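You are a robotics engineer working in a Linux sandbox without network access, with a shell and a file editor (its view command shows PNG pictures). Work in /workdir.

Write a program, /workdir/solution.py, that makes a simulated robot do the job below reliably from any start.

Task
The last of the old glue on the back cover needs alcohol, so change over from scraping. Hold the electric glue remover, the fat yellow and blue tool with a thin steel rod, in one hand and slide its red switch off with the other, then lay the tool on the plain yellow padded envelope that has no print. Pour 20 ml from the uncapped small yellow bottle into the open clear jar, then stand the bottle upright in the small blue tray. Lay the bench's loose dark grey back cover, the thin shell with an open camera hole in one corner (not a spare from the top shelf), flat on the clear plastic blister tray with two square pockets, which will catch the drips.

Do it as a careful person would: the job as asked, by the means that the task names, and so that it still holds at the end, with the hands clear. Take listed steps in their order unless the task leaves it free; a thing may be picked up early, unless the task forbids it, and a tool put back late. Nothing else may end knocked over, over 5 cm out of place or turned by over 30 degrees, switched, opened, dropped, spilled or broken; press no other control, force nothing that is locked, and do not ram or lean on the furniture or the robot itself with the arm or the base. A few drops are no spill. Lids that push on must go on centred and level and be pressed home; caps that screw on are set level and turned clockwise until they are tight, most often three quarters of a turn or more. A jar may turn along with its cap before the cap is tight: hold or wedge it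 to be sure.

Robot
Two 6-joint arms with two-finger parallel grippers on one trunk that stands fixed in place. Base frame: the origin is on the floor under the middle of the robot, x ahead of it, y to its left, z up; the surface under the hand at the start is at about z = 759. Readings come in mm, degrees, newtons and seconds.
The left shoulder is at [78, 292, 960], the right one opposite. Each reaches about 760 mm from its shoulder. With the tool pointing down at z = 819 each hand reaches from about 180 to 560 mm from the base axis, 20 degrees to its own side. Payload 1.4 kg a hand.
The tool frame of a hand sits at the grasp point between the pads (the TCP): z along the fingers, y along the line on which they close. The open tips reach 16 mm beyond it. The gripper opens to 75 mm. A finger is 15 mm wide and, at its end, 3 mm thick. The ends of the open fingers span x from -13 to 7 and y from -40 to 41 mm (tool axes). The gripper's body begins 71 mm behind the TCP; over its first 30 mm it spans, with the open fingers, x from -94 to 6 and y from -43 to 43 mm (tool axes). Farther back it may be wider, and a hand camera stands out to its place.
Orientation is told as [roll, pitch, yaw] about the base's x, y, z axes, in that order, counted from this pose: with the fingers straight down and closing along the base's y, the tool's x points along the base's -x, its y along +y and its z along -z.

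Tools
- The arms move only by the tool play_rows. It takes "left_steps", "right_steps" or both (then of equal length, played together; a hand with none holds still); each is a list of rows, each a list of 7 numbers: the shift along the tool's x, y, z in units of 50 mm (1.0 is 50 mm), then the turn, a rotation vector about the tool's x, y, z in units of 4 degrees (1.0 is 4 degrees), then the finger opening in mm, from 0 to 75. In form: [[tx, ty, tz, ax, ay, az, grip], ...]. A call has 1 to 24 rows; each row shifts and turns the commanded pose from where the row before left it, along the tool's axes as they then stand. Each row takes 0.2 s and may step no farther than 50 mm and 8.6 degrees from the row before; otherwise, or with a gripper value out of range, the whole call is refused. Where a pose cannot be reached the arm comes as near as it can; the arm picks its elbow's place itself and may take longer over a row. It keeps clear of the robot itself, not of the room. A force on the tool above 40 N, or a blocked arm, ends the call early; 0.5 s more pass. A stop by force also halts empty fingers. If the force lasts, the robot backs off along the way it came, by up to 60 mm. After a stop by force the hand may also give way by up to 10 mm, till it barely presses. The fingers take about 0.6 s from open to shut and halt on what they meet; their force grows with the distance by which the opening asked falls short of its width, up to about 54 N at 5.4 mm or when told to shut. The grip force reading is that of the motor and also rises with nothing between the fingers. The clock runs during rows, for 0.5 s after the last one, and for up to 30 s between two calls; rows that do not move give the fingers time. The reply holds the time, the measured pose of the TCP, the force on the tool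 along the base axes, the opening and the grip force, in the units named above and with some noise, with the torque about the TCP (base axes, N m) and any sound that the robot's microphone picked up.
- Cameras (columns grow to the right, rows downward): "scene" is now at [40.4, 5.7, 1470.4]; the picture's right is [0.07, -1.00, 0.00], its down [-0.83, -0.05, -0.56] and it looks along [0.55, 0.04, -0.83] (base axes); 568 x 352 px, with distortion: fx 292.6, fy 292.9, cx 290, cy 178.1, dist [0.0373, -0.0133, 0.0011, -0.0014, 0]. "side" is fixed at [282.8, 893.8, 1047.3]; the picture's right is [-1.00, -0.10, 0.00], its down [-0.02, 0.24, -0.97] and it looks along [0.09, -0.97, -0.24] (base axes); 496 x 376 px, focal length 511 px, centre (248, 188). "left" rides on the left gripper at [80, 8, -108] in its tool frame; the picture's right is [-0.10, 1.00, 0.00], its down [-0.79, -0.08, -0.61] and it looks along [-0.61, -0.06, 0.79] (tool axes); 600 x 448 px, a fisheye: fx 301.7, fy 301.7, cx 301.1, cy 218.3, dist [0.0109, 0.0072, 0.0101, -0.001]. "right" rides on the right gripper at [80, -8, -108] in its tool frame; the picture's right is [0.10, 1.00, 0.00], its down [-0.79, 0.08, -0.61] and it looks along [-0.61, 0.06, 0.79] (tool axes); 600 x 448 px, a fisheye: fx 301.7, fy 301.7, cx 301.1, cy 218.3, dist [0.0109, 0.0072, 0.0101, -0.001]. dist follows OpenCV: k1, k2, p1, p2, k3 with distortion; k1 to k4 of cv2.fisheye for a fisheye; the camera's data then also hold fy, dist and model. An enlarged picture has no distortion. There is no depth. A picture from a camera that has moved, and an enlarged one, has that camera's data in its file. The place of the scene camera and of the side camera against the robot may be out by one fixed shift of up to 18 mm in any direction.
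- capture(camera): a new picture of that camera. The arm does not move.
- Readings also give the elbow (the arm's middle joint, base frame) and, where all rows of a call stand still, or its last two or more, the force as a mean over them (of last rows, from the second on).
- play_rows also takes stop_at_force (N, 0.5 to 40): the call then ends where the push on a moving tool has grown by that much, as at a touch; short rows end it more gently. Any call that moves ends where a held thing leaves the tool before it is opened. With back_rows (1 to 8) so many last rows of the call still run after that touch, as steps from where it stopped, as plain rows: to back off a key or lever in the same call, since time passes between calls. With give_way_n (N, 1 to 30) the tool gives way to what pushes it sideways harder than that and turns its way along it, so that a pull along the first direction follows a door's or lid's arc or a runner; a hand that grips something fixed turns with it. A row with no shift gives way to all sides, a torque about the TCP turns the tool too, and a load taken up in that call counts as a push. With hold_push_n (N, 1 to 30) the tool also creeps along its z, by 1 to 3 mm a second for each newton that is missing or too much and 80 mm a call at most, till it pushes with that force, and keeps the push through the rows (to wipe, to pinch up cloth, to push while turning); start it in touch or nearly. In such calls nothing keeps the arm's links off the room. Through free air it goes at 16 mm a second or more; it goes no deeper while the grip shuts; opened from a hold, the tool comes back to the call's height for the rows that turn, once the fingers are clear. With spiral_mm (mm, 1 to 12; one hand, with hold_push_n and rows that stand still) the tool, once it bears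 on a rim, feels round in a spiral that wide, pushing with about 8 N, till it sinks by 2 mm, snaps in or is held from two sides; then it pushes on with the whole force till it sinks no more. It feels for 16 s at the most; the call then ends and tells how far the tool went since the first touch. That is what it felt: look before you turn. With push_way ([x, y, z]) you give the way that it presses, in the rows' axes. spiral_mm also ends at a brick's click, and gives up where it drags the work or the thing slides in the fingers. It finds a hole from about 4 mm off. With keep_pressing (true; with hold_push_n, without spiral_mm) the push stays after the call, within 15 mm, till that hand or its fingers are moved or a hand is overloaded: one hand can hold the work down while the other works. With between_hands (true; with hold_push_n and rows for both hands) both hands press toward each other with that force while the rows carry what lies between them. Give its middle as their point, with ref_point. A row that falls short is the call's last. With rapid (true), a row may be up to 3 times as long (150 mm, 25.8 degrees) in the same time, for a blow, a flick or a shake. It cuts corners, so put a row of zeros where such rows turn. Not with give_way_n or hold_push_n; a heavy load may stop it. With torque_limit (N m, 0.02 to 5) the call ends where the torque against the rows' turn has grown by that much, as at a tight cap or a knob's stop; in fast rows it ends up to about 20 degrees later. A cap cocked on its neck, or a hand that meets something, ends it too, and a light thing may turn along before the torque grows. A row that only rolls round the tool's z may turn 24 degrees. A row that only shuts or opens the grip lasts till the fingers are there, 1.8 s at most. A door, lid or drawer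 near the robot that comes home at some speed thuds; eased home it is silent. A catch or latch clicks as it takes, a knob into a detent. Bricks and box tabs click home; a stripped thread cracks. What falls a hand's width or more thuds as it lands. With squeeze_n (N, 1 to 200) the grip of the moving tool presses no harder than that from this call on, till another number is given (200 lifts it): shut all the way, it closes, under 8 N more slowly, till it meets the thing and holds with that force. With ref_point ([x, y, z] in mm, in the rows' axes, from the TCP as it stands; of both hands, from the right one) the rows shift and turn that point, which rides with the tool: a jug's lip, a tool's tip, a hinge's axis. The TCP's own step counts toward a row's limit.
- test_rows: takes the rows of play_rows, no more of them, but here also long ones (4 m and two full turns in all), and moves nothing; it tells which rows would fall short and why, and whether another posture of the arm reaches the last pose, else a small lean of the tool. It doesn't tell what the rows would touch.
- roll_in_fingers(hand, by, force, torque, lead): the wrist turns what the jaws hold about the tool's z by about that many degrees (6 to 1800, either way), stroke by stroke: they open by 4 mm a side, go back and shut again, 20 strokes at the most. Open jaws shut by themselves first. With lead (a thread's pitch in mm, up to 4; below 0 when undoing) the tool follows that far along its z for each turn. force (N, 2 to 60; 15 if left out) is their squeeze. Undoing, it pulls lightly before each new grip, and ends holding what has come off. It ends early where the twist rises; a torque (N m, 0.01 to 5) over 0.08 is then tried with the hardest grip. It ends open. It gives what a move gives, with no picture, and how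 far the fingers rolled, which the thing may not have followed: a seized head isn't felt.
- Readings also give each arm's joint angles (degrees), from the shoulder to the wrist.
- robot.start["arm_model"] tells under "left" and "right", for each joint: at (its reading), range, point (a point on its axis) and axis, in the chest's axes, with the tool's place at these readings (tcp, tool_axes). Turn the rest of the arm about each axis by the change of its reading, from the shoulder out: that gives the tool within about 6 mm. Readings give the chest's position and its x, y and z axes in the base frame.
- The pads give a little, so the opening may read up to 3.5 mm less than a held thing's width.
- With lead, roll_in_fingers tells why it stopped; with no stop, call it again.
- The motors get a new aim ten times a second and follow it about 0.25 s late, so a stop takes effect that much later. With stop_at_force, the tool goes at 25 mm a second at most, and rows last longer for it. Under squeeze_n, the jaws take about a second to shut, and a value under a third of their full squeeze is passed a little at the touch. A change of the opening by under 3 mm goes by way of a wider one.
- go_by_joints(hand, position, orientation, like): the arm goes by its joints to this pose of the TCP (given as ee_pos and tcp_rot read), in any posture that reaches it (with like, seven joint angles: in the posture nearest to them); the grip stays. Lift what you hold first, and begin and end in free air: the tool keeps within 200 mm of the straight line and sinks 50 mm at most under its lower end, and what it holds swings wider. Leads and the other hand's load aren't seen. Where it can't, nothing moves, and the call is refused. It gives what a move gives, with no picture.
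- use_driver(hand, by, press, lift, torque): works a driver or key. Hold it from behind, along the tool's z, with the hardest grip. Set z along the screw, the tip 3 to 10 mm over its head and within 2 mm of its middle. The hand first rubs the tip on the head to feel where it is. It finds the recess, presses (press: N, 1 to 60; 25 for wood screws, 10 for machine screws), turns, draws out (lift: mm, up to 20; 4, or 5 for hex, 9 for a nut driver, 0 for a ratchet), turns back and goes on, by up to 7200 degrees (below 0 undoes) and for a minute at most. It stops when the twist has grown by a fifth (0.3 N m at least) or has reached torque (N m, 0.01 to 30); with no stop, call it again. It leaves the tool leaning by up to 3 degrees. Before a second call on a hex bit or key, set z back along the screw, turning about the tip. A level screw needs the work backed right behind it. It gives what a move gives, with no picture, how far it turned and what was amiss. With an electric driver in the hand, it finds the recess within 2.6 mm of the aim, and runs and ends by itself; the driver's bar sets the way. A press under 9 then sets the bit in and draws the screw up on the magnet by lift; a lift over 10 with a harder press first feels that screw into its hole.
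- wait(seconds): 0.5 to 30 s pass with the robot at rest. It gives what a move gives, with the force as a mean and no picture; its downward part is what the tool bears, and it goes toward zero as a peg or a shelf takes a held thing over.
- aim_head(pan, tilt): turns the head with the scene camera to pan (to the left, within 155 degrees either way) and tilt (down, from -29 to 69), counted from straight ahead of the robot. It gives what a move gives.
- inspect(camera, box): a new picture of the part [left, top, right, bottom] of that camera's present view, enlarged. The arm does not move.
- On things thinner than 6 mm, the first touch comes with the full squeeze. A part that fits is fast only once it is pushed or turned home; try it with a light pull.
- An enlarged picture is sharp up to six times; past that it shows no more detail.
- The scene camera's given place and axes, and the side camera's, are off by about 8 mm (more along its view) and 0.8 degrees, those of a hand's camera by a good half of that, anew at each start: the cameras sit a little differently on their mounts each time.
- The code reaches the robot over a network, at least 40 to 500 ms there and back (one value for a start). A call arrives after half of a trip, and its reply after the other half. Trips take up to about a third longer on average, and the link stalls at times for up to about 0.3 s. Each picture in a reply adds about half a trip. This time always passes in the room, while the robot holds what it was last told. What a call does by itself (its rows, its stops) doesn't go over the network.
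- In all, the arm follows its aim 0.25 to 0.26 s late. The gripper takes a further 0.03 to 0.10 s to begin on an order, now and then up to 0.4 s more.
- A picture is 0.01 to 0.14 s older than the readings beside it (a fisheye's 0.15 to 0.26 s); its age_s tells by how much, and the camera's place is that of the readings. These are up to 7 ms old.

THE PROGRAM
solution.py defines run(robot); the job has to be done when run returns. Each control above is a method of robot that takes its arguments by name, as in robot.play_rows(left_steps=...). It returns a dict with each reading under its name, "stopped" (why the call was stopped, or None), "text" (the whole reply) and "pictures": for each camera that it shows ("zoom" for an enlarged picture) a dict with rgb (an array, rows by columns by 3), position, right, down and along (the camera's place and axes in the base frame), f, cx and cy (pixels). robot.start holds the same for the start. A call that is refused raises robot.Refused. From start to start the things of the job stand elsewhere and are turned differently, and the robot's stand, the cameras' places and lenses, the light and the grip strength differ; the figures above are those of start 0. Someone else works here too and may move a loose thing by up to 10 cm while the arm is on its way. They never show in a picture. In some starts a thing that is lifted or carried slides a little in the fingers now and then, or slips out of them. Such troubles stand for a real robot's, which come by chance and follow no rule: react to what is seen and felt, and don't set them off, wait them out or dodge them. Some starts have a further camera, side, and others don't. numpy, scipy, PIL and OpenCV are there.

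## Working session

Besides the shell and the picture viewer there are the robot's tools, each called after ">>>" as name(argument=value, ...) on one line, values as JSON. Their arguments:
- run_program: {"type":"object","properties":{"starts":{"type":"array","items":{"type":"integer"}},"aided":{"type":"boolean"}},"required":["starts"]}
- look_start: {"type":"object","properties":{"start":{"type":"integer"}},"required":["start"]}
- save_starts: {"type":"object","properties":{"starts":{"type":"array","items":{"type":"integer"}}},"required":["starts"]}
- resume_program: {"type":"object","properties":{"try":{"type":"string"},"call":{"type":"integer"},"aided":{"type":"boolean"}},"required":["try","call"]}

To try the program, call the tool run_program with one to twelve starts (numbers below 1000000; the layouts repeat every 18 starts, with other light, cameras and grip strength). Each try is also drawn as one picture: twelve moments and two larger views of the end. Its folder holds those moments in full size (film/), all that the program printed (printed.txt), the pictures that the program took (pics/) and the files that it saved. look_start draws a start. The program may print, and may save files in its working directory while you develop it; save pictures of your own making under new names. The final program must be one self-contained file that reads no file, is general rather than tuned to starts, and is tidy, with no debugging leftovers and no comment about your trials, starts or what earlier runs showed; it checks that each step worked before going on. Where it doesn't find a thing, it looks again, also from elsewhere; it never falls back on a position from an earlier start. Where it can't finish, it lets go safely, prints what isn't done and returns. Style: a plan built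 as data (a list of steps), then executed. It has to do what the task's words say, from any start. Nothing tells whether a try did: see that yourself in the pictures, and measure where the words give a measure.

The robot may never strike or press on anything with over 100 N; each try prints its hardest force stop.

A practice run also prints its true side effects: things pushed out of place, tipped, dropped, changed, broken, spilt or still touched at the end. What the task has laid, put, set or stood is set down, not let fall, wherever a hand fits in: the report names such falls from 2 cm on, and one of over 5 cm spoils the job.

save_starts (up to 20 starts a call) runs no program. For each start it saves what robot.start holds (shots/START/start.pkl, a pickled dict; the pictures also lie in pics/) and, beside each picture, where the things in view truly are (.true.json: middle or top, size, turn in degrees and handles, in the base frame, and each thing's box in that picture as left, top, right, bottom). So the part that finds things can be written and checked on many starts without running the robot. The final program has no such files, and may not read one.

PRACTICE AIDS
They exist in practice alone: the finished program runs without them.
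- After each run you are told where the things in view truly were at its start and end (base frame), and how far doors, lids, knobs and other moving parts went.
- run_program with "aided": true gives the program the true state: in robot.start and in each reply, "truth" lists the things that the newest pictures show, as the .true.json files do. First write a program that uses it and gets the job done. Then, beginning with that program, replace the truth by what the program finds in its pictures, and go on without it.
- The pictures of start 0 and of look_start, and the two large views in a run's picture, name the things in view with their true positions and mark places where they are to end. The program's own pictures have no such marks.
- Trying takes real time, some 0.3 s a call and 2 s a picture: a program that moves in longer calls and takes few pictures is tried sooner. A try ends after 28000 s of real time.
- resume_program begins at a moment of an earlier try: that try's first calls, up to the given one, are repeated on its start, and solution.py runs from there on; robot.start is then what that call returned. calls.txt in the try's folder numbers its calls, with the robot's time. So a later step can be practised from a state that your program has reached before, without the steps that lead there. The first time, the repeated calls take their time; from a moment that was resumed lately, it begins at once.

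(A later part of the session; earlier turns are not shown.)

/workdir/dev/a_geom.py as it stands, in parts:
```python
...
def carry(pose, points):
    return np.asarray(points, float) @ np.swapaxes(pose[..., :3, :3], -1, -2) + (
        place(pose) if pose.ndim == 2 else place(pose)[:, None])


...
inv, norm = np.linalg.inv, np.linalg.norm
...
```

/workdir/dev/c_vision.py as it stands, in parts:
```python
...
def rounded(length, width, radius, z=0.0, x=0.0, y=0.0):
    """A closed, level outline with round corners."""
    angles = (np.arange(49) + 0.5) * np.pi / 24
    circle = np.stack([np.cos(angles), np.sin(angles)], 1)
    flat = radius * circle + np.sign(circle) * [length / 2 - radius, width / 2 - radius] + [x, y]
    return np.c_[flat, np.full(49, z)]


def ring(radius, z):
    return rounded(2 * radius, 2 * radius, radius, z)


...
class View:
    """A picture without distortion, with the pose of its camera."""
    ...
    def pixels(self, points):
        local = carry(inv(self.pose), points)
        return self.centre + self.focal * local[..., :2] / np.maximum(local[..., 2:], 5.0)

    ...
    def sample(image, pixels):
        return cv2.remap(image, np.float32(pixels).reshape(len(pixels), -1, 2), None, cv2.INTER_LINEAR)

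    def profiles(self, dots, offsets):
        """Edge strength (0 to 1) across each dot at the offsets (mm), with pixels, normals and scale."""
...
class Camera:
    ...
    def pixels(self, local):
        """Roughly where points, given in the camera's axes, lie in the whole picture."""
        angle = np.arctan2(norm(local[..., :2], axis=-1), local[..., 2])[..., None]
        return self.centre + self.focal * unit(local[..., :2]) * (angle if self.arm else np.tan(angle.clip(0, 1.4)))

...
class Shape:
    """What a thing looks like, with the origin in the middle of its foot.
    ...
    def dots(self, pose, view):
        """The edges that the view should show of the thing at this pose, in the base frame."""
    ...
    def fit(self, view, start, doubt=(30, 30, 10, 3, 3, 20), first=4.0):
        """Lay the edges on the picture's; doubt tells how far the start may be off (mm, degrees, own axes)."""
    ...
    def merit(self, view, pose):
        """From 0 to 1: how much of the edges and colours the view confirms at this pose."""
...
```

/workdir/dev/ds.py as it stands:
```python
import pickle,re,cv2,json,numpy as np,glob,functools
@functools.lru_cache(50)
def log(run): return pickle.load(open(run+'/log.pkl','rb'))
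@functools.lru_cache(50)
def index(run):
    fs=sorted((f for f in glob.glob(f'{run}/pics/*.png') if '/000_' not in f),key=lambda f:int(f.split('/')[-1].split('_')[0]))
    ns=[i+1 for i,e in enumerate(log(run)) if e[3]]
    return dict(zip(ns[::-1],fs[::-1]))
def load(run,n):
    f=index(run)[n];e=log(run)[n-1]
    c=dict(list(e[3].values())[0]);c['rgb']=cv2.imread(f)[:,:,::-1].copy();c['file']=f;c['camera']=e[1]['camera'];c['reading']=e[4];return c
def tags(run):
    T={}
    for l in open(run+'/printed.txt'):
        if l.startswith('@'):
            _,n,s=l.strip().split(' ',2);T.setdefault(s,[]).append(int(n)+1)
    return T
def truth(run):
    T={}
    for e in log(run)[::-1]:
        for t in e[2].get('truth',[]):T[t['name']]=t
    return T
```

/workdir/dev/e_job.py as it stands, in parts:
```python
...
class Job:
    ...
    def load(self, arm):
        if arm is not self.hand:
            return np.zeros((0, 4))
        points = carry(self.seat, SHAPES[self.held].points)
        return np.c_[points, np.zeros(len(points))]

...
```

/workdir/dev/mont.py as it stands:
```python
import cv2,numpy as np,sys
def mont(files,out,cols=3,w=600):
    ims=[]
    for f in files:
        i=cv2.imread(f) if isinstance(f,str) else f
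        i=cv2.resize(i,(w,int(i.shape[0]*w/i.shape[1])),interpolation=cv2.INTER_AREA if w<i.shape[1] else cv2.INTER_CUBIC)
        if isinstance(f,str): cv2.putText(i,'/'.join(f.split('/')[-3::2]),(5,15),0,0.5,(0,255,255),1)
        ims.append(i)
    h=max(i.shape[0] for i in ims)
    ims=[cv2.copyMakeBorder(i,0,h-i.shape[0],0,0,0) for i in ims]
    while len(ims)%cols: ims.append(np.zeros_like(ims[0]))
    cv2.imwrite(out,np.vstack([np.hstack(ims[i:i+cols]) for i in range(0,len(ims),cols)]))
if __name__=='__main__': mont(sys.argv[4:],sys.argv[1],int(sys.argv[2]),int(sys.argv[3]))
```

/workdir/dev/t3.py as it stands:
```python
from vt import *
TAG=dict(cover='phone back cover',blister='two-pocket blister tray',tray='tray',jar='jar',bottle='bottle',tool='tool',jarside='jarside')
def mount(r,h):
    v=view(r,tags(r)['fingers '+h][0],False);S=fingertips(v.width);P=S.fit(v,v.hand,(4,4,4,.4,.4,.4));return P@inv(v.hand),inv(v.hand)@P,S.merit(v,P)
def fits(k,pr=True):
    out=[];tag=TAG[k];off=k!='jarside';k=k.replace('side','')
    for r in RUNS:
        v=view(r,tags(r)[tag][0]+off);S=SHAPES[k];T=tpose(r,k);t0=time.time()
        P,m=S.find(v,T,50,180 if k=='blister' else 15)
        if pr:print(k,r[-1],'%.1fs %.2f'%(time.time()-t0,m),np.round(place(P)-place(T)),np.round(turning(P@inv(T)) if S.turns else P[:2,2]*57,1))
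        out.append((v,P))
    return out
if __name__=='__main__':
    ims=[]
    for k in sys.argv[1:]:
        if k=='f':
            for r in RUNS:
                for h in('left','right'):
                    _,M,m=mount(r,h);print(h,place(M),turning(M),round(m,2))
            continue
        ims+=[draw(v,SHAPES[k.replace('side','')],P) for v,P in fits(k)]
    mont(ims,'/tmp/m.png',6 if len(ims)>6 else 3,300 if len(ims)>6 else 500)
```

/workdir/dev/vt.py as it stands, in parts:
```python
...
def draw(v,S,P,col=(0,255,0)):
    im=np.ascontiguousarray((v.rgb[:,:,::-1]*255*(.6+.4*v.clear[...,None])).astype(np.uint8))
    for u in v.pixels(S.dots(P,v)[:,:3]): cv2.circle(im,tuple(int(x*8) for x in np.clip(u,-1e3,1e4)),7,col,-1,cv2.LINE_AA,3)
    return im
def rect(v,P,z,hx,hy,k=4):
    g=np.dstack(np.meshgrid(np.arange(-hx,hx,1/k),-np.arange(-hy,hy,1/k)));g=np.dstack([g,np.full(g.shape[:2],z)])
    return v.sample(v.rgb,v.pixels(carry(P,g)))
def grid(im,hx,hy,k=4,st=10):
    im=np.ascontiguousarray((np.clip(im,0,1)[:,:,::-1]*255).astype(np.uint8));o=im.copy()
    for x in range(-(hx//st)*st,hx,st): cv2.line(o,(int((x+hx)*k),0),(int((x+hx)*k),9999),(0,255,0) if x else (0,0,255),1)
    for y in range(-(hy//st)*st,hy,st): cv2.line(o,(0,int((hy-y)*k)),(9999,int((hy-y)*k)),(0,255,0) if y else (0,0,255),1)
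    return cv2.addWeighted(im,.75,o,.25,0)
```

>>> run_program(starts=[2])

```text
start 2: the program ran to its end; ended at 363 s after 222 calls; force stops 0; side effects: none; picture: runs/006_start2/film.png
truly, at the start (base frame, mm): electric glue remover middle [583.0, 179.0, 772.0], turned -38.0 degrees; wide padded envelope middle [360.0, 312.0, 761.0], turned -32.0 degrees; yellow needle bottle middle [357.0, -78.0, 806.0], turned -57.0 degrees; alcohol jar middle [413.0, 49.0, 791.0], turned -117.0 degrees; screw tray middle [277.0, 31.0, 765.0], turned 13.0 degrees; phone back cover middle [305.0, -244.0, 760.0], turned -28.0 degrees; two-pocket blister tray middle [451.0, -220.0, 761.0], turned 178.0 degrees; charging cable middle [585.0, -351.0, 762.0]; replacement screen middle [658.0, -207.0, 761.0], turned -29.0 degrees; clamping rubber band middle [695.0, -295.0, 766.0]; rubber-banded phone middle [695.0, -295.0, 766.0], turned -24.0 degrees; charging plug middle [596.0, -49.0, 767.0], turned -9.0 degrees; glue tube cap middle [730.0, -430.0, 773.0], turned -90.0 degrees; glue tube middle [740.0, -167.0, 772.0], turned -66.0 degrees; SIM tray middle [691.0, -66.0, 763.0], turned -103.0 degrees; green screwdriver middle [773.0, -192.0, 766.0], turned 99.0 degrees
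truly, at the end (base frame, mm): electric glue remover middle [361.0, 306.0, 774.0], turned 58.0 degrees; wide padded envelope middle [360.0, 312.0, 760.0], turned -32.0 degrees; yellow needle bottle middle [277.0, 28.0, 809.0], turned 172.0 degrees; alcohol jar middle [413.0, 49.0, 791.0], turned -117.0 degrees; screw tray middle [277.0, 31.0, 765.0], turned 13.0 degrees; phone back cover middle [452.0, -229.0, 764.0], turned 0.0 degrees; two-pocket blister tray middle [450.0, -222.0, 761.0], turned 180.0 degrees; glue remover rod middle [401.0, 372.0, 775.0], turned to 1996294.3 degrees (shut 0.0, open 360.0); needle cap middle [500.0, 450.0, 783.0], turned -90.0 degrees; jar lid middle [500.0, 550.0, 765.0], turned -90.0 degrees; charging cable middle [585.0, -351.0, 762.0]
truly, parts that move: glue remover switch slides from 0 (shut) to 6 (open) mm: 6 at the start, 6 to 6 on the way, 6 at the end; screwdriver swivel turns from 0 (shut) to 360 (open) degrees: 0 at the start, 0 to 0 on the way, 0 at the end; glue remover rod turns from 0 (shut) to 360 (open) degrees: 291567 at the start, 291567 to 1.99629e+06 on the way, 1.99629e+06 at the end; charging port slides from 0 (shut) to 0 (open) mm: -0 at the start, -0 to -0 on the way, -0 at the end
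tilt 35 36.0 level 20.5 0.46
tilt 42 41.8 level 21.1 0.43
tilt 48 45.8 level 22.4 0.38
tilt 52 49.2 level 21.9 0.48
tilt 56 56.4 level 22.9 0.48
tilt 60 59.6 level 21.1 0.40
tilt 63 63.5 level 22.5 0.48
tilt 66 67.7 level 24.2 0.45
tilt 69 68.5 level 23.6 0.43
tilt 72 72.6 level 23.6 0.41
tilt 75 75.2 level 22.6 0.35
tilt 78 76.5 level 22.5 0.37
tilt 81 84.4 level 29.4 0.32
tilt 84 83.2 level 53.0 0.39
```

View /workdir/runs/006_start2/film.png

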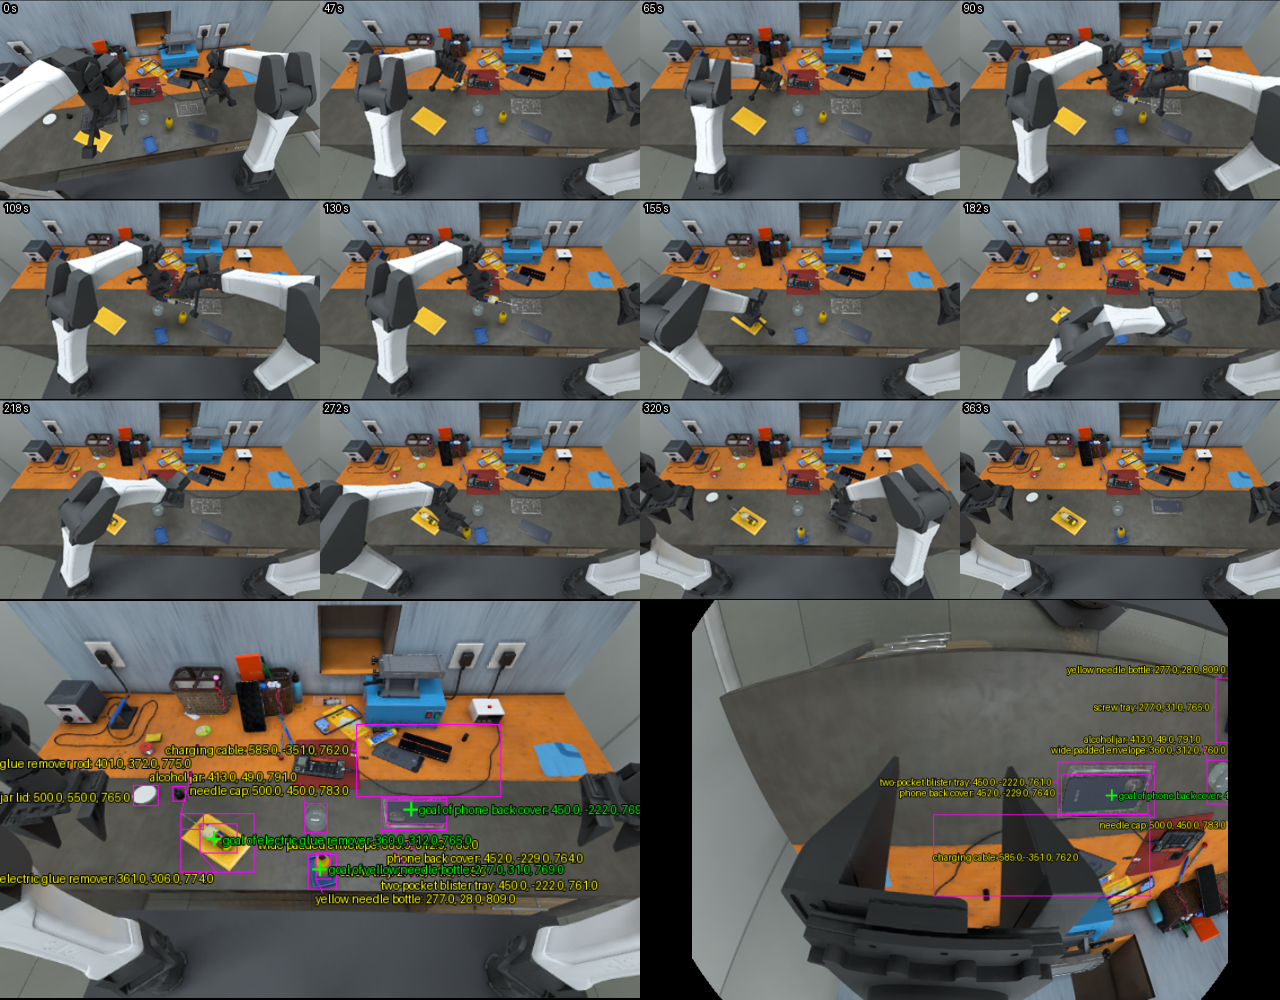

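```bash
cd /workdir/runs/006_start2; sed -n '/>> take..\?.tool/,/>> lay/p' log.txt | cut -c1-170; tail -1 log.txt
```

```text
13 >> take ['tool', 'envelope'] cpu 40 wall 62
13 >> look ['left', 'tool', ''] cpu 40 wall 62
14    mv l travel 13 at [561.9 177.3 867.1] lag [3.2 1.7 8.1] [ 0.3 -0.9  0.1] F [0.0, 0.8, 2.9] w 60.0 0.1 t 46.5
15 see tool spot 0.92 [584.7 179.5 766. ] tilt [ 3.9 -2.9] yaw -39.6 ('d', [4.0, 21.2, 7.0])
16    mv l settle 1 at [565.7 189.2 852.4] lag [-0.3  0.   1.7] [ 0.1 -0.2  0.4] F [-9.7, 0.1, -0.4] w 60.0 0.0 t 50.3
17    mv l settle 1 at [569.7 190.  858.9] lag [-0.3 -2.   3.3] [-0.  -0.6  0.3] F [-6.8, 0.0, 0.0] w 60.0 0.1 t 51.4
18    mv l settle 1 at [570.1 194.  858.7] lag [-0.2 -0.1  4. ] [-0.1 -0.5  0.2] F [-7.1, 0.3, -0.2] w 60.0 0.0 t 52.5
19 see tool spot 0.91 [591.  177.2 770.7] tilt [-3.5  4.5] yaw -39.4 ('d', [-0.7, 2.7, 2.8])
20    mv l settle 2 at [564.4 201.2 812.9] lag [-0.4 -0.1 -3.9] [0.4 0.4 0.2] F [9.9, -1.8, -2.4] w 60.0 0.0 t 55.4
21    mv l settle 1 at [562.3 202.1 811.9] lag [-2.1  0.1 -8.1] [0.8 1.  0.1] F [4.1, -0.5, -1.4] w 60.0 0.2 t 56.5
22    mv l settle 1 at [563.7 202.  815.7] lag [-2.2  0.1 -8.5] [ 0.6  1.  -0. ] F [4.4, -1.0, -2.0] w 60.0 0.1 t 57.6
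23 see tool spot 0.82 [584.6 183.7 768.4] tilt [-0.8  0.8] yaw -39.3 ('d', [-1.0, -0.5, -0.1])
24    mv l settle 1 at [564.3 202.4 813.2] lag [-0.3  0.4 -5.8] [ 0.4  0.8 -0.2] F [9.3, -2.0, -1.3] w 60.0 0.0 t 60.3
25    mv l settle 1 at [561.9 202.4 809. ] lag [-0.9  0.6 -7. ] [ 0.2  0.9 -0.3] F [4.8, -1.2, 0.9] w 60.0 0.1 t 61.5
26    mv l settle 3 at [566.5 201.6 803.4] lag [3.3 0.1 6.4] [-0.1 -1.1 -0.2] F [-4.4, 0.1, 2.3] w 60.0 0.0 t 63.0
27    mv l settle 2 at [559.5 202.8 786.6] lag [0.1 0.8 3.6] [-0.1 -0.5 -0. ] F [-5.3, 1.1, 2.2] w 60.0 0.1 t 64.4
28    mv l settle 1 at [560.7 202.1 788. ] lag [-1.2  0.7  3.9] [-0.1 -0.2  0.1] F [-5.5, 0.9, 1.1] w 60.0 0.1 t 65.5
29    mv l settle 1 at [563.3 202.2 787.5] lag [-0.   0.8  3.5] [-0.2 -0.1  0.3] F [-7.6, 1.3, 2.4] w 60.0 0.1 t 66.5
30    mv l grip 3 at [564.3 201.2 788.1] lag [ 1.  -0.2  4.1] [-0.2 -0.4  0.2] F [-2.9, 0.8, 2.2] w 34.9 50.0 t 68.3
31    mv l take 5 at [555.2 203.2 793.1] lag [ -8.1   1.8 -15.9] [0.1 2.2 0.3] F [2.8, -0.2, -4.2] w 34.9 49.6 t 70.2
31 >> check_hold [] cpu 44 wall 120
32 see tool check_hold 0.76 [575.6 185.5 769.8] tilt [ 2.  -0.2] yaw -41.0 
32    grip [-27.7  -0.5  22.5] z [ 32.6   0.9 -47.1] y [-1.9 57.3 -0.3]
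33    mv l take 4 at [556.2 203.3 842.2] lag [ -7.1   1.9 -16.8] [0.1 2.4 0.2] F [1.5, -0.5, -5.5] w 34.9 50.4 t 72.6
33 >> check_hold [] cpu 44 wall 124
34 see tool check_hold 0.79 [576.9 185.4 818.7] tilt [ 1.5 -0.5] yaw -41.0 
34    grip [-28.   -0.3  22.8] z [ 32.4   0.3 -47.3] y [-1.9 57.3 -0.9]
34 >> switch_off [] cpu 45 wall 126
35    mv l travel 13 at [407.8  31.4 921.1] lag [  0.8   4.3 -11.7] [1.3 0.9 0.7] F [0.9, -0.1, -2.5] w 34.9 50.2 t 77.2
35 >> check_hold [] cpu 45 wall 132
36 see tool check_hold 0.67 [400.8   5.  897.8] tilt [ 1.3 -1.8] yaw -104.3 
36 see tool check_hold 0.67 [400.9   5.1 897.9] tilt [ 1.2 -1.7] yaw -104.3 ('d', [0.0, 0.4, 0.0])
36    grip [-27.8  -0.4  22.6] z [ 32.7   0.6 -47.1] y [-1.8 57.3 -0.5]
37    mv l settle 1 at [406.8  28.  933.3] lag [ 0.7  4.9 -9.8] [1.5 0.7 0.9] F [3.9, -2.2, -1.0] w 34.9 50.1 t 80.7
38    mv r travel 11 at [ 380.3  -81.9 1017.2] lag [ 3.8 -1.1  1.5] [-0.2 -0.6 -0.3] F [-2.1, -1.4, 1.1] w 0.0 35.8 t 83.8
39    mv r settle 3 at [380.4 -59.4 995.8] lag [ 1.5 -1.3  4. ] [ 0.3 -0.7  0. ] F [2.9, -0.6, 2.7] w 0.0 35.9 t 85.3
40    mv r settle 1 at [381.  -56.9 990.1] lag [-0.1 -1.2  2.9] [ 0.3 -0.3  0. ] F [-1.7, -1.3, 1.1] w 0.0 35.8 t 86.4
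41 see tool switch_off 0.58 [395.8  -1.4 907.7] tilt [-1.3  1. ] yaw -105.1 ('d', [-4.4, -2.7, -2.9])
42    mv r settle 3 at [384.2 -35.1 963.7] lag [0.8 0.1 5.2] [ 0.5 -0.6  0.1] F [4.9, -0.2, 2.3] w 0.0 36.2 t 90.2
43    mv r settle 1 at [383.9 -34.1 958.5] lag [1.1 0.2 5. ] [ 0.4 -0.4  0.2] F [-0.5, -1.0, 0.8] w 0.0 35.9 t 91.2
44 see tool switch_off 0.40 [397.5  -0.  905.4] tilt [-1.7  0.9] yaw -105.4 ('d', [1.7, 1.4, -2.3])
45    mv r settle 1 at [385.9 -28.9 949.9] lag [ 0.8 -0.9  5.2] [ 0.5 -0.4  0.1] F [1.3, -0.9, 3.9] w 0.0 36.3 t 94.0
46    mv r settle 1 at [386.5 -28.  946.8] lag [ 0.8 -1.6  3.3] [ 0.4 -0.1  0.1] F [0.5, -1.3, 1.5] w 0.0 35.9 t 95.1
47    mv r settle 1 at [385.8 -27.  946.6] lag [ 0.1 -1.4  1.4] [0.3 0.  0.2] F [1.7, 0.2, -0.4] w 0.0 35.8 t 96.2
48    mv r settle 1 at [386.5 -26.3 946.7] lag [ 0.1 -0.6 -0.3] [0.  0.1 0. ] F [0.7, -0.4, -1.9] w 0.0 35.7 t 97.3
49    mv r settle 1 at [386.7 -26.6 946.5] lag [ 0.3 -0.1 -2.3] [-0.2  0.3 -0.2] F [2.7, 0.6, 0.4] w 0.0 36.5 t 98.5
50    mv r settle 1 at [386.7 -27.2 946.9] lag [ 0.5 -0.3 -3.8] [-0.2  0.4 -0.1] F [0.2, 0.0, -0.2] w 0.0 36.2 t 99.6
51 see tool switch_off 0.30 [399.1  -0.3 905.5] tilt [-2.1  0.5] yaw -105.3 ('d', [1.6, -0.3, 0.2])
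52    mv r settle 1 at [387.8 -27.1 947.8] lag [ 0.5  0.3 -4.4] [-0.5  0.5 -0.4] F [3.9, 0.6, 0.2] w 0.0 35.8 t 102.6
53    mv r lower 1 at [388.3 -27.1 948.1] lag [ 0.8  0.6 -0.5] [-0.4  0.3 -0.3] F [2.4, 1.8, 1.2] w 0.0 36.3 t 103.7
54    mv r switch_off 2 at [387.7 -25.  948.5] lag [-0.9 -1.1 -0.1] [-0.3  0.1 -0.1] F [-4.6, -2.7, 0.5] w 0.0 35.8 t 105.0
56    mv r switch_off 2 at [387.7 -23.  948. ] lag [-1.9 -3.  -0.6] [-0.3  0.3  0. ] F [-4.7, -3.2, -1.2] w 0.0 36.2 t 107.0
58    mv r switch_off 2 at [387.4 -18.2 947.7] lag [-3.3 -2.  -0.9] [-0.1  0.4  0.2] F [-3.4, -2.0, 0.1] w 0.0 35.6 t 108.9
60    mv r switch_off 2 at [388.8 -14.2 948.1] lag [-2.9 -1.9 -0.5] [-0.1  0.4  0.2] F [0.6, -1.2, 0.5] w 0.0 36.0 t 110.9
62    mv r switch_off 2 at [389.1  -9.7 948. ] lag [-3.7 -1.3 -0.6] [-0.   0.5  0.2] F [-3.8, -2.7, -0.3] w 0.0 35.8 t 112.8
64    mv r switch_off 2 at [390.4  -6.1 948.6] lag [-3.4 -1.5 -0. ] [-0.1  0.4  0.2] F [-3.3, -1.9, -0.2] w 0.0 35.8 t 114.8
66    mv r switch_off 2 at [392.1  -2.7 948.5] lag [-2.8 -2.  -0.1] [-0.1  0.4  0.2] F [-5.5, -1.7, -0.4] w 0.0 35.4 t 116.7
68    mv r switch_off 2 at [393.2   2.1 948.7] lag [-2.7 -1.   0.1] [-0.1  0.4  0.2] F [-4.1, -2.6, -0.9] w 0.0 36.0 t 118.7
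70    mv r switch_off 3 at [393.7  -7.4 956.5] lag [ 1.7  3.9 -2.1] [-0.3 -0.2 -0.2] F [3.5, 1.6, 0.3] w 0.0 35.7 t 120.8
71    mv r settle 3 at [384.3 -39.3 965.3] lag [ 1.9  4.  -1.5] [-0.2 -0.2 -0.4] F [5.2, 2.6, 0.0] w 0.0 36.2 t 122.3
72    mv r settle 1 at [382.2 -44.2 963.2] lag [ 0.9  2.5 -3.8] [-0.5  0.4 -0.3] F [2.1, 1.0, -1.6] w 0.0 36.4 t 123.4
73 see tool switch_off 0.39 [398.1  -2.8 906.8] tilt [-1.7  0.4] yaw -105.4 ('d', [-1.0, -2.5, 1.3])
74    mv r switch_off 4 at [ 366.9  -92.5 1005.4] lag [-0.8  0.9 -6.4] [-0.6  0.9 -0.2] F [0.5, 1.2, -3.0] w 0.0 36.1 t 127.3
74 >> park ['right'] cpu 53 wall 215
75    mv r travel 10 at [ 257.7 -467.4  984.8] lag [-2.3  2.6 -0.2] [ 0.4 -0.3 -0.1] F [-1.1, 1.5, -2.5] w 0.0 35.4 t 130.2
75 >> check_hold [] cpu 53 wall 219
76 see tool check_hold 0.66 [399.3  -0.3 911.3] tilt [-0.5 -0.5] yaw -104.5 
76 see tool check_hold 0.66 [399.3  -0.2 911.3] tilt [-0.5 -0.6] yaw -104.5 ('d', [0.1, -0.3, -0.3])
76    grip [-28.1  -0.3  22.7] z [ 33.    0.2 -46.9] y [-1.4 57.3 -0.7]
76 >> lay ['envelope'] cpu 55 wall 223
222 end cpu 77 wall 661
```

```bash
cd /workdir/runs/006_start2; python ../../dev/mont.py /tmp/m.png 3 600 v019_tool.jpg v023_tool.jpg v036_tool.jpg v041_tool.jpg v044_tool.jpg v051_tool.jpg; ls v*jar.jpg | tr '\n' ' '; f=$(ls v*jar.jpg | sed -n '2p;3p;7p;11p;14p;15p;16p;13p'); python ../../dev/mont.py /tmp/m2.png 4 450 $f; grep -A200 '>> pour' log.txt | grep -E 'see (jar|bottle)|grip|#' | head -24 | cut -c1-140
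```

```text
v013_jar.jpg v120_jar.jpg v123_jar.jpg v126_jar.jpg v128_jar.jpg v130_jar.jpg v133_jar.jpg v136_jar.jpg v139_jar.jpg v142_jar.jpg v145_jar.jpg v148_jar.jpg v151_jar.jpg v153_jar.jpg v156_jar.jpg v159_jar.jpg 119 see bottle check_hold 0.75 [442.5 -23.  880.6] tilt [-15.1  24.4] yaw -104.2 
119    grip [-1.6  0.6 49.5] z [-30.3   1.2 -48.6] y [-0.3 57.3  1.6]
120 see jar spot 0.94 [412.5  44.3 753.6] tilt [1.7 1.3] yaw 16.2 ('d', [0.2, 14.6, -5.4])
123 see jar pour 0.94 [416.   46.7 757.2] tilt [ 0.7 -0.9] yaw 5.5 ('d', [-1.6, -1.5, 3.0])
126 see jar pour 0.84 [418.1  43.  758.4] tilt [-0.5  0. ] yaw 6.9 ('d', [0.7, -1.9, 2.0])
128 see jar pour 0.78 [417.4  41.6 757.2] tilt [-1.1  0.9] yaw 3.7 ('d', [0.3, -1.5, -1.4])
130 see jar pour 0.79 [417.3  43.5 762.9] tilt [-0.7  2.4] yaw 7.4 ('d', [1.8, 0.2, 4.7])
133 see jar pour 0.75 [415.7  47.5 765. ] tilt [1.2 0. ] yaw 10.5 ('d', [-0.5, 0.2, -0.0])
136 see jar pour 0.73 [417.9  46.2 764.4] tilt [-0.9  0.1] yaw 0.3 ('d', [0.2, -1.4, -0.2])
139 see jar pour 0.73 [417.1  46.5 767.1] tilt [-1.1 -0.5] yaw 9.5 ('d', [0.6, 0.1, 2.3])
142 see jar pour 0.70 [414.2  46.  765.1] tilt [-0.5 -1.3] yaw 11.7 ('d', [-1.3, 0.2, -1.9])
145 see jar pour 0.69 [413.9  43.9 765.2] tilt [0.3 0.5] yaw 3.9 ('d', [0.7, 0.1, 0.9])
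148 see jar pour 0.66 [415.9  45.2 765.8] tilt [-1.1 -1. ] yaw 7.3 ('d', [1.6, 0.6, 0.4])
151 see jar pour 0.65 [413.1  41.6 764.7] tilt [1.6 1.1] yaw 5.4 ('d', [-1.1, -1.9, -0.6])
153 see jar pour 0.65 [416.   46.8 768.9] tilt [-0.9  0.7] yaw 0.1 ('d', [0.3, 3.3, 3.9])
156 see jar pour 0.61 [413.7  51.3 770. ] tilt [ 1.4 -3.6] yaw 2.6 ('d', [-0.9, 3.4, 0.1])
159 see jar pour 0.60 [414.6  43.7 776.2] tilt [-0.4  1.5] yaw -2.5 ('d', [-1.3, -1.9, 9.7])
164 see bottle check_hold 0.76 [242.2  92.8 843.9] tilt [-0.9 -7.8] yaw 61.3 
164    grip [-1.9  0.3 50.2] z [-31.3  -0.1 -48. ] y [-0.3 57.3  0.1]
176    mv l grip 3 at [274.   26.3 809.7] lag [ 0.9 -1.2  3. ] [-0.3 -0.3  0.3] F [-0.9, 0.8, 2.3] w 44.3 0.0 t 289.2
177    mv l grip 3 at [273.7  26.2 809.7] lag [ 0.6 -1.3  3. ] [-0.3 -0.3  0.2] F [-1.6, 1.0, 1.2] w 74.9 0.0 t 290.9
179 see bottle spot 0.80 [276.   27.1 762. ] tilt [-0.   0.2] yaw 61.6 ('d', [-0.1, -0.5, -0.2])
197    mv r grip 3 at [ 342.1 -203.3  774.5] lag [-0.6  3.1  8.5] [ 0.4 -0.2 -0.2] F [-1.3, -0.5, 5.9] w 37.8 49.9 t 322.4
199    grip [17.5 52.2 17.8] z [  0.    0.  -57.3] y [-57.3   0.7  -0. ]
```

View /tmp/m.png

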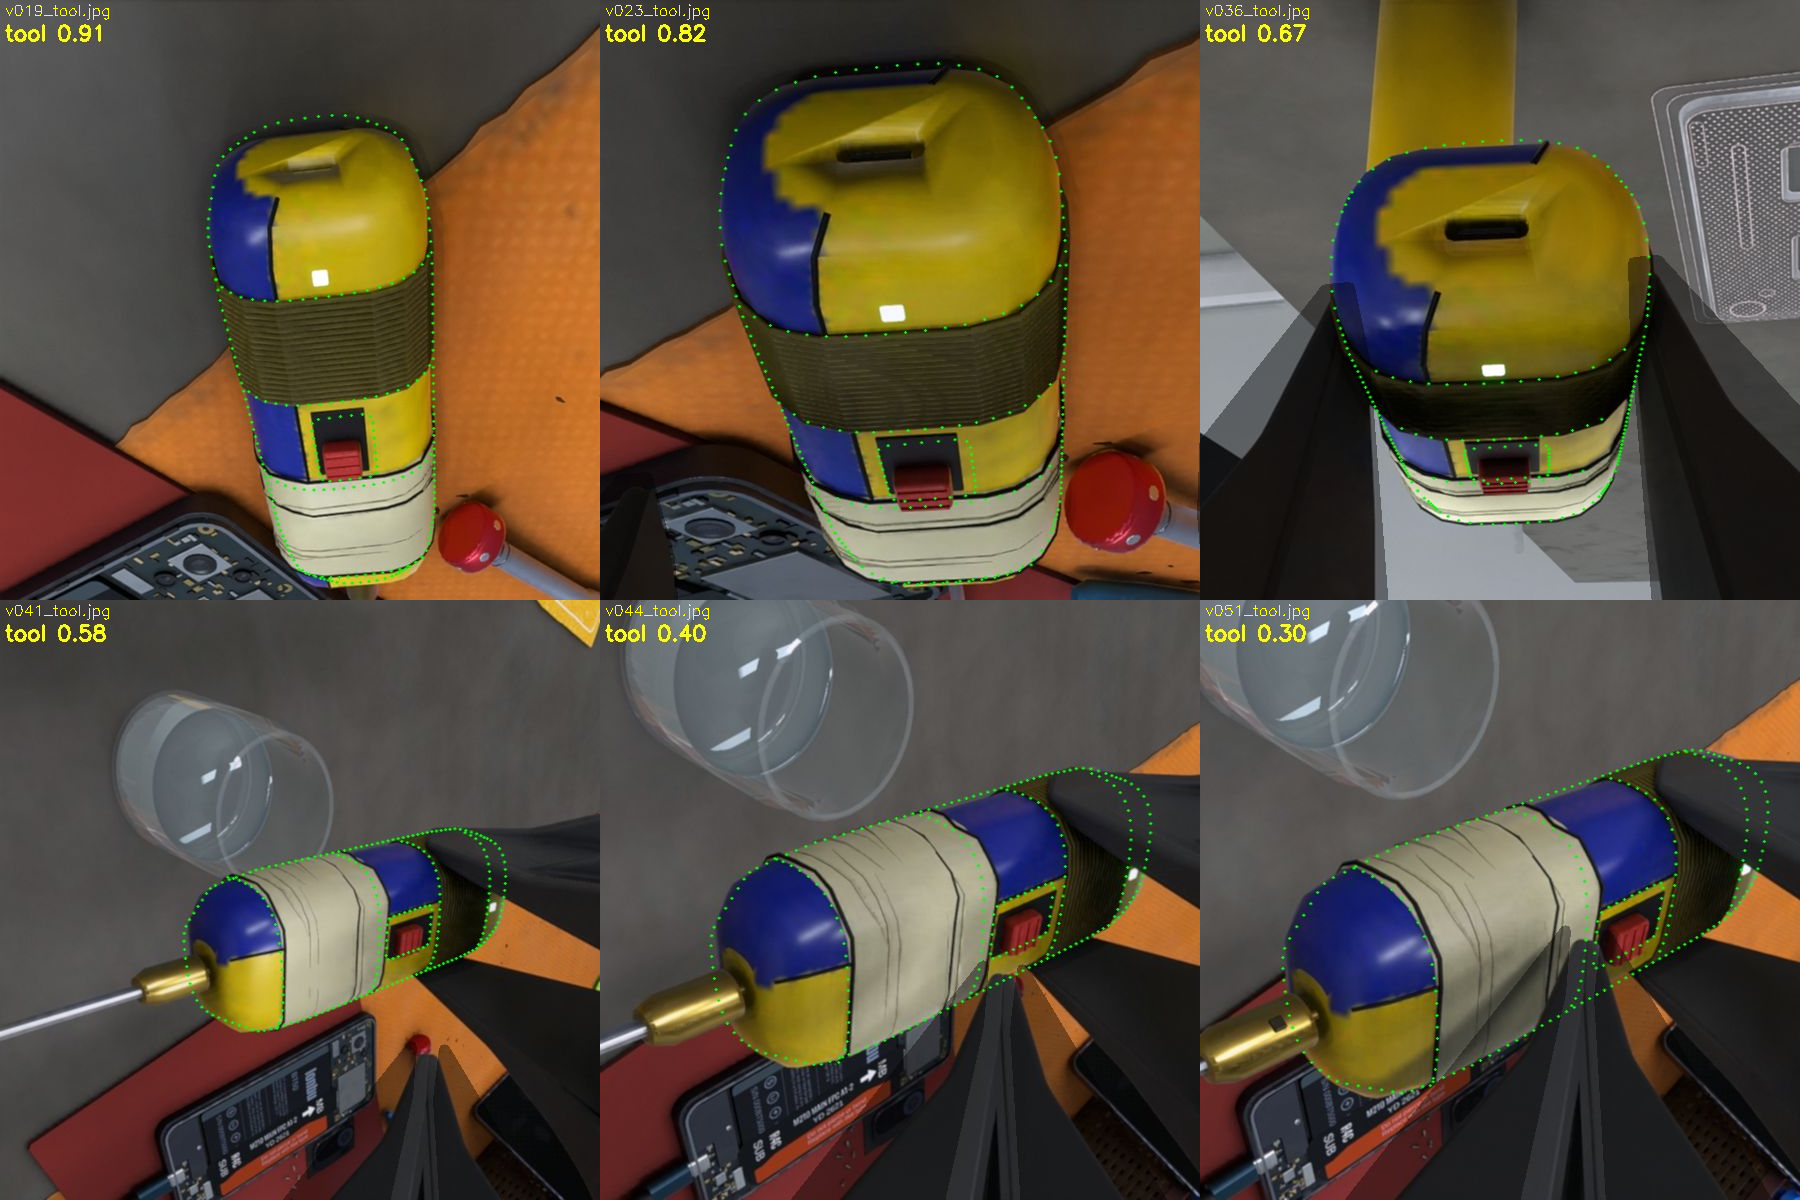

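View /tmp/m2.png

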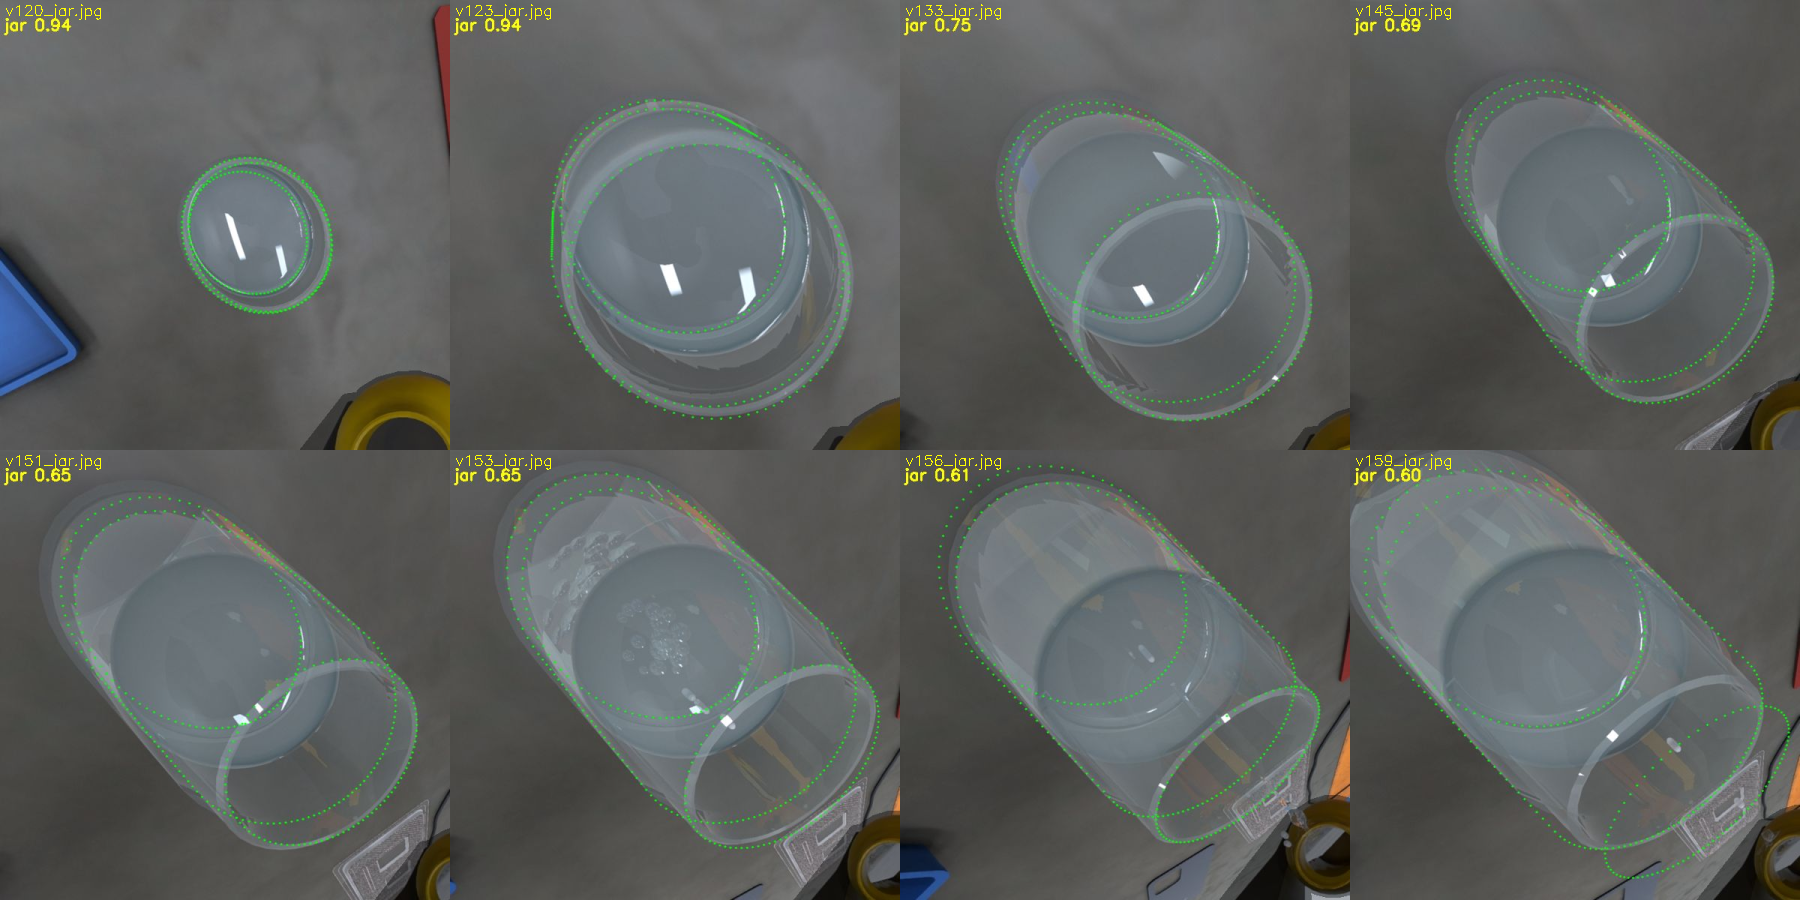

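```bash
cd /workdir/dev; cat >> vt.py <<'E'
import pickle,functools
@functools.lru_cache(50)
def views(run): return pickle.load(open(run+'/views.pkl','rb'))
def reload(run,V,limit=None):
    rgb=load(run,V['n'])['rgb']/255.*V['gain'];cl=cv2.imdecode(V['clear'],0).astype(np.float32)/255
    k=cl.shape[1]/rgb.shape[1];f=V['focal']/k;c=(V['centre']+.5)/k-.5
    k=1 if limit is None else min(1,limit/(f/(inv(V['pose'])@V['P'])[2,3]))
    if k<1: rgb=cv2.resize(rgb,None,fx=k,fy=k,interpolation=cv2.INTER_AREA)
    v=View(rgb,V['pose'],f*k,(c+.5)*k-.5);v.clear=cv2.resize(cl,rgb.shape[1::-1],interpolation=cv2.INTER_NEAREST);return v
def sharp(S,v,P):
    s,at,_,_=v.profiles(S.dots(P,v),np.zeros(1));return s.mean()/max(.3,v.sample(v.clear,at).mean())
def optimise(make,p,steps,data,rounds=3,first=1.5):
    """coordinate descent on edge residuals, jointly with the poses"""
    keys=list(steps);Ps=[P for v,P in data]
    for it in range(rounds):
        S=make(p);Ps=[S.fit(v,P,first=first if it==0 else .8) for (v,_),P in zip(data,Ps)]
        def sc(q):
            S=make(q);return np.mean([sharp(S,v,P) for (v,_),P in zip(data,Ps)])
        for k in keys:
            c=[p[k]+steps[k]*i/(1+it) for i in range(-4,5)];p[k]=c[np.argmax([sc({**p,k:x}) for x in c])]
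        print('%.3f'%sc(p),' '.join('%s=%.2f'%kv for kv in p.items()))
    return p,Ps
E
cat > t10.py <<'E'
from t3 import *
r='/workdir/runs/006_start2'
data=[(reload(r,V,4),V['P']) for V in views(r) if V['name']=='tool' and V['n'] in(15,19,23,32,41,44,51,73,104)]+fits('tool',0)[:2]
def make(p):
    def g(x,k=1.,grow=0):
        c=ring(1.,0.)[:,:2];s=np.sign(c)*abs(c)**p['e']*[p['w']+grow,p['h']+grow]*k;return np.c_[np.full(49,x),s[:,0],s[:,1]+12.5]
    top=12.5+p['h']
    return Shape(55,25,360,lines=[rounded(p['sl'],p['sw'],.5,top+p['sz'],p['sx'],p['sy'])],bands=[g(p[k]) for k in('b1','b2','b3','b4')],
      solids=[np.vstack([g(x,k) for x,k in((-50.5,p['r0']),(-48,p['r1']),(-43,p['r2']),(-36,1),(36,1),(43,p['f2']),(48,p['f1']),(50.5,p['f0']))])])
p=dict(e=.7,w=17.5,h=12.5,sl=17,sw=9.5,sz=0,sx=-3,sy=-.5,b1=-36,b2=-14,b3=7.5,b4=40,r0=.55,r1=.78,r2=.93,f0=.55,f1=.75,f2=.92)
st=dict(b3=.5,sx=.5,sl=.6,sw=.5,sy=.3,b1=.4,b2=.4,b4=.4,sz=.2,e=.04,w=.2,h=.2,r0=.05,r1=.04,r2=.02,f0=.05,f1=.04,f2=.02)
p,Ps=optimise(make,p,st,data,4)
S=make(p);print([round(S.merit(v,P),2) for (v,_),P in zip(data,Ps)])
v=reload(r,[V for V in views(r) if V['n']==44][0]);v2=reload(r,[V for V in views(r) if V['n']==19][0])
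ims=[draw(data[i][0],S,Ps[i]) for i in(1,3,4,6)]
for z in(25,29): ims+=[grid(np.vstack([rect(v,Ps[5],z,20,10,12),rect(v2,Ps[1],z,20,10,12)]),20,20,12,5)]
g=np.dstack(np.meshgrid(np.arange(40,140,.2),np.arange(-20,20,.2)));v=data[4][0];ims.append(grid(v.sample(v.rgb,v.pixels(carry(Ps[4],np.dstack([g[...,0],0*g[...,0],12.5-g[...,1]])))),50,20,5))
mont(ims,'/tmp/m.png',4,450)
E
python t10.py
```

```text
0.728 e=0.70 w=17.70 h=12.30 sl=18.20 sw=9.50 sz=0.00 sx=-4.00 sy=-0.50 b1=-36.00 b2=-14.00 b3=7.00 b4=38.80 r0=0.35 r1=0.62 r2=0.93 f0=0.55 f1=0.79 f2=0.94
0.740 e=0.70 w=17.70 h=12.30 sl=18.50 sw=9.75 sz=-0.10 sx=-3.50 sy=-0.50 b1=-36.00 b2=-13.80 b3=7.00 b4=39.20 r0=0.25 r1=0.62 r2=0.93 f0=0.58 f1=0.77 f2=0.95
0.741 e=0.70 w=17.70 h=12.30 sl=18.50 sw=9.92 sz=-0.03 sx=-3.33 sy=-0.20 b1=-35.87 b2=-13.80 b3=7.00 b4=38.80 r0=0.18 r1=0.59 r2=0.93 f0=0.59 f1=0.77 f2=0.94
0.746 e=0.70 w=17.70 h=12.25 sl=18.35 sw=10.04 sz=-0.03 sx=-3.46 sy=-0.05 b1=-35.97 b2=-13.70 b3=7.00 b4=39.10 r0=0.13 r1=0.61 r2=0.93 f0=0.59 f1=0.78 f2=0.93
[np.float64(0.95), np.float64(0.99), np.float64(0.99), np.float64(0.97), np.float64(0.88), np.float64(0.84), np.float64(0.81), np.float64(0.85), np.float64(0.98), np.float64(0.99)]
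```

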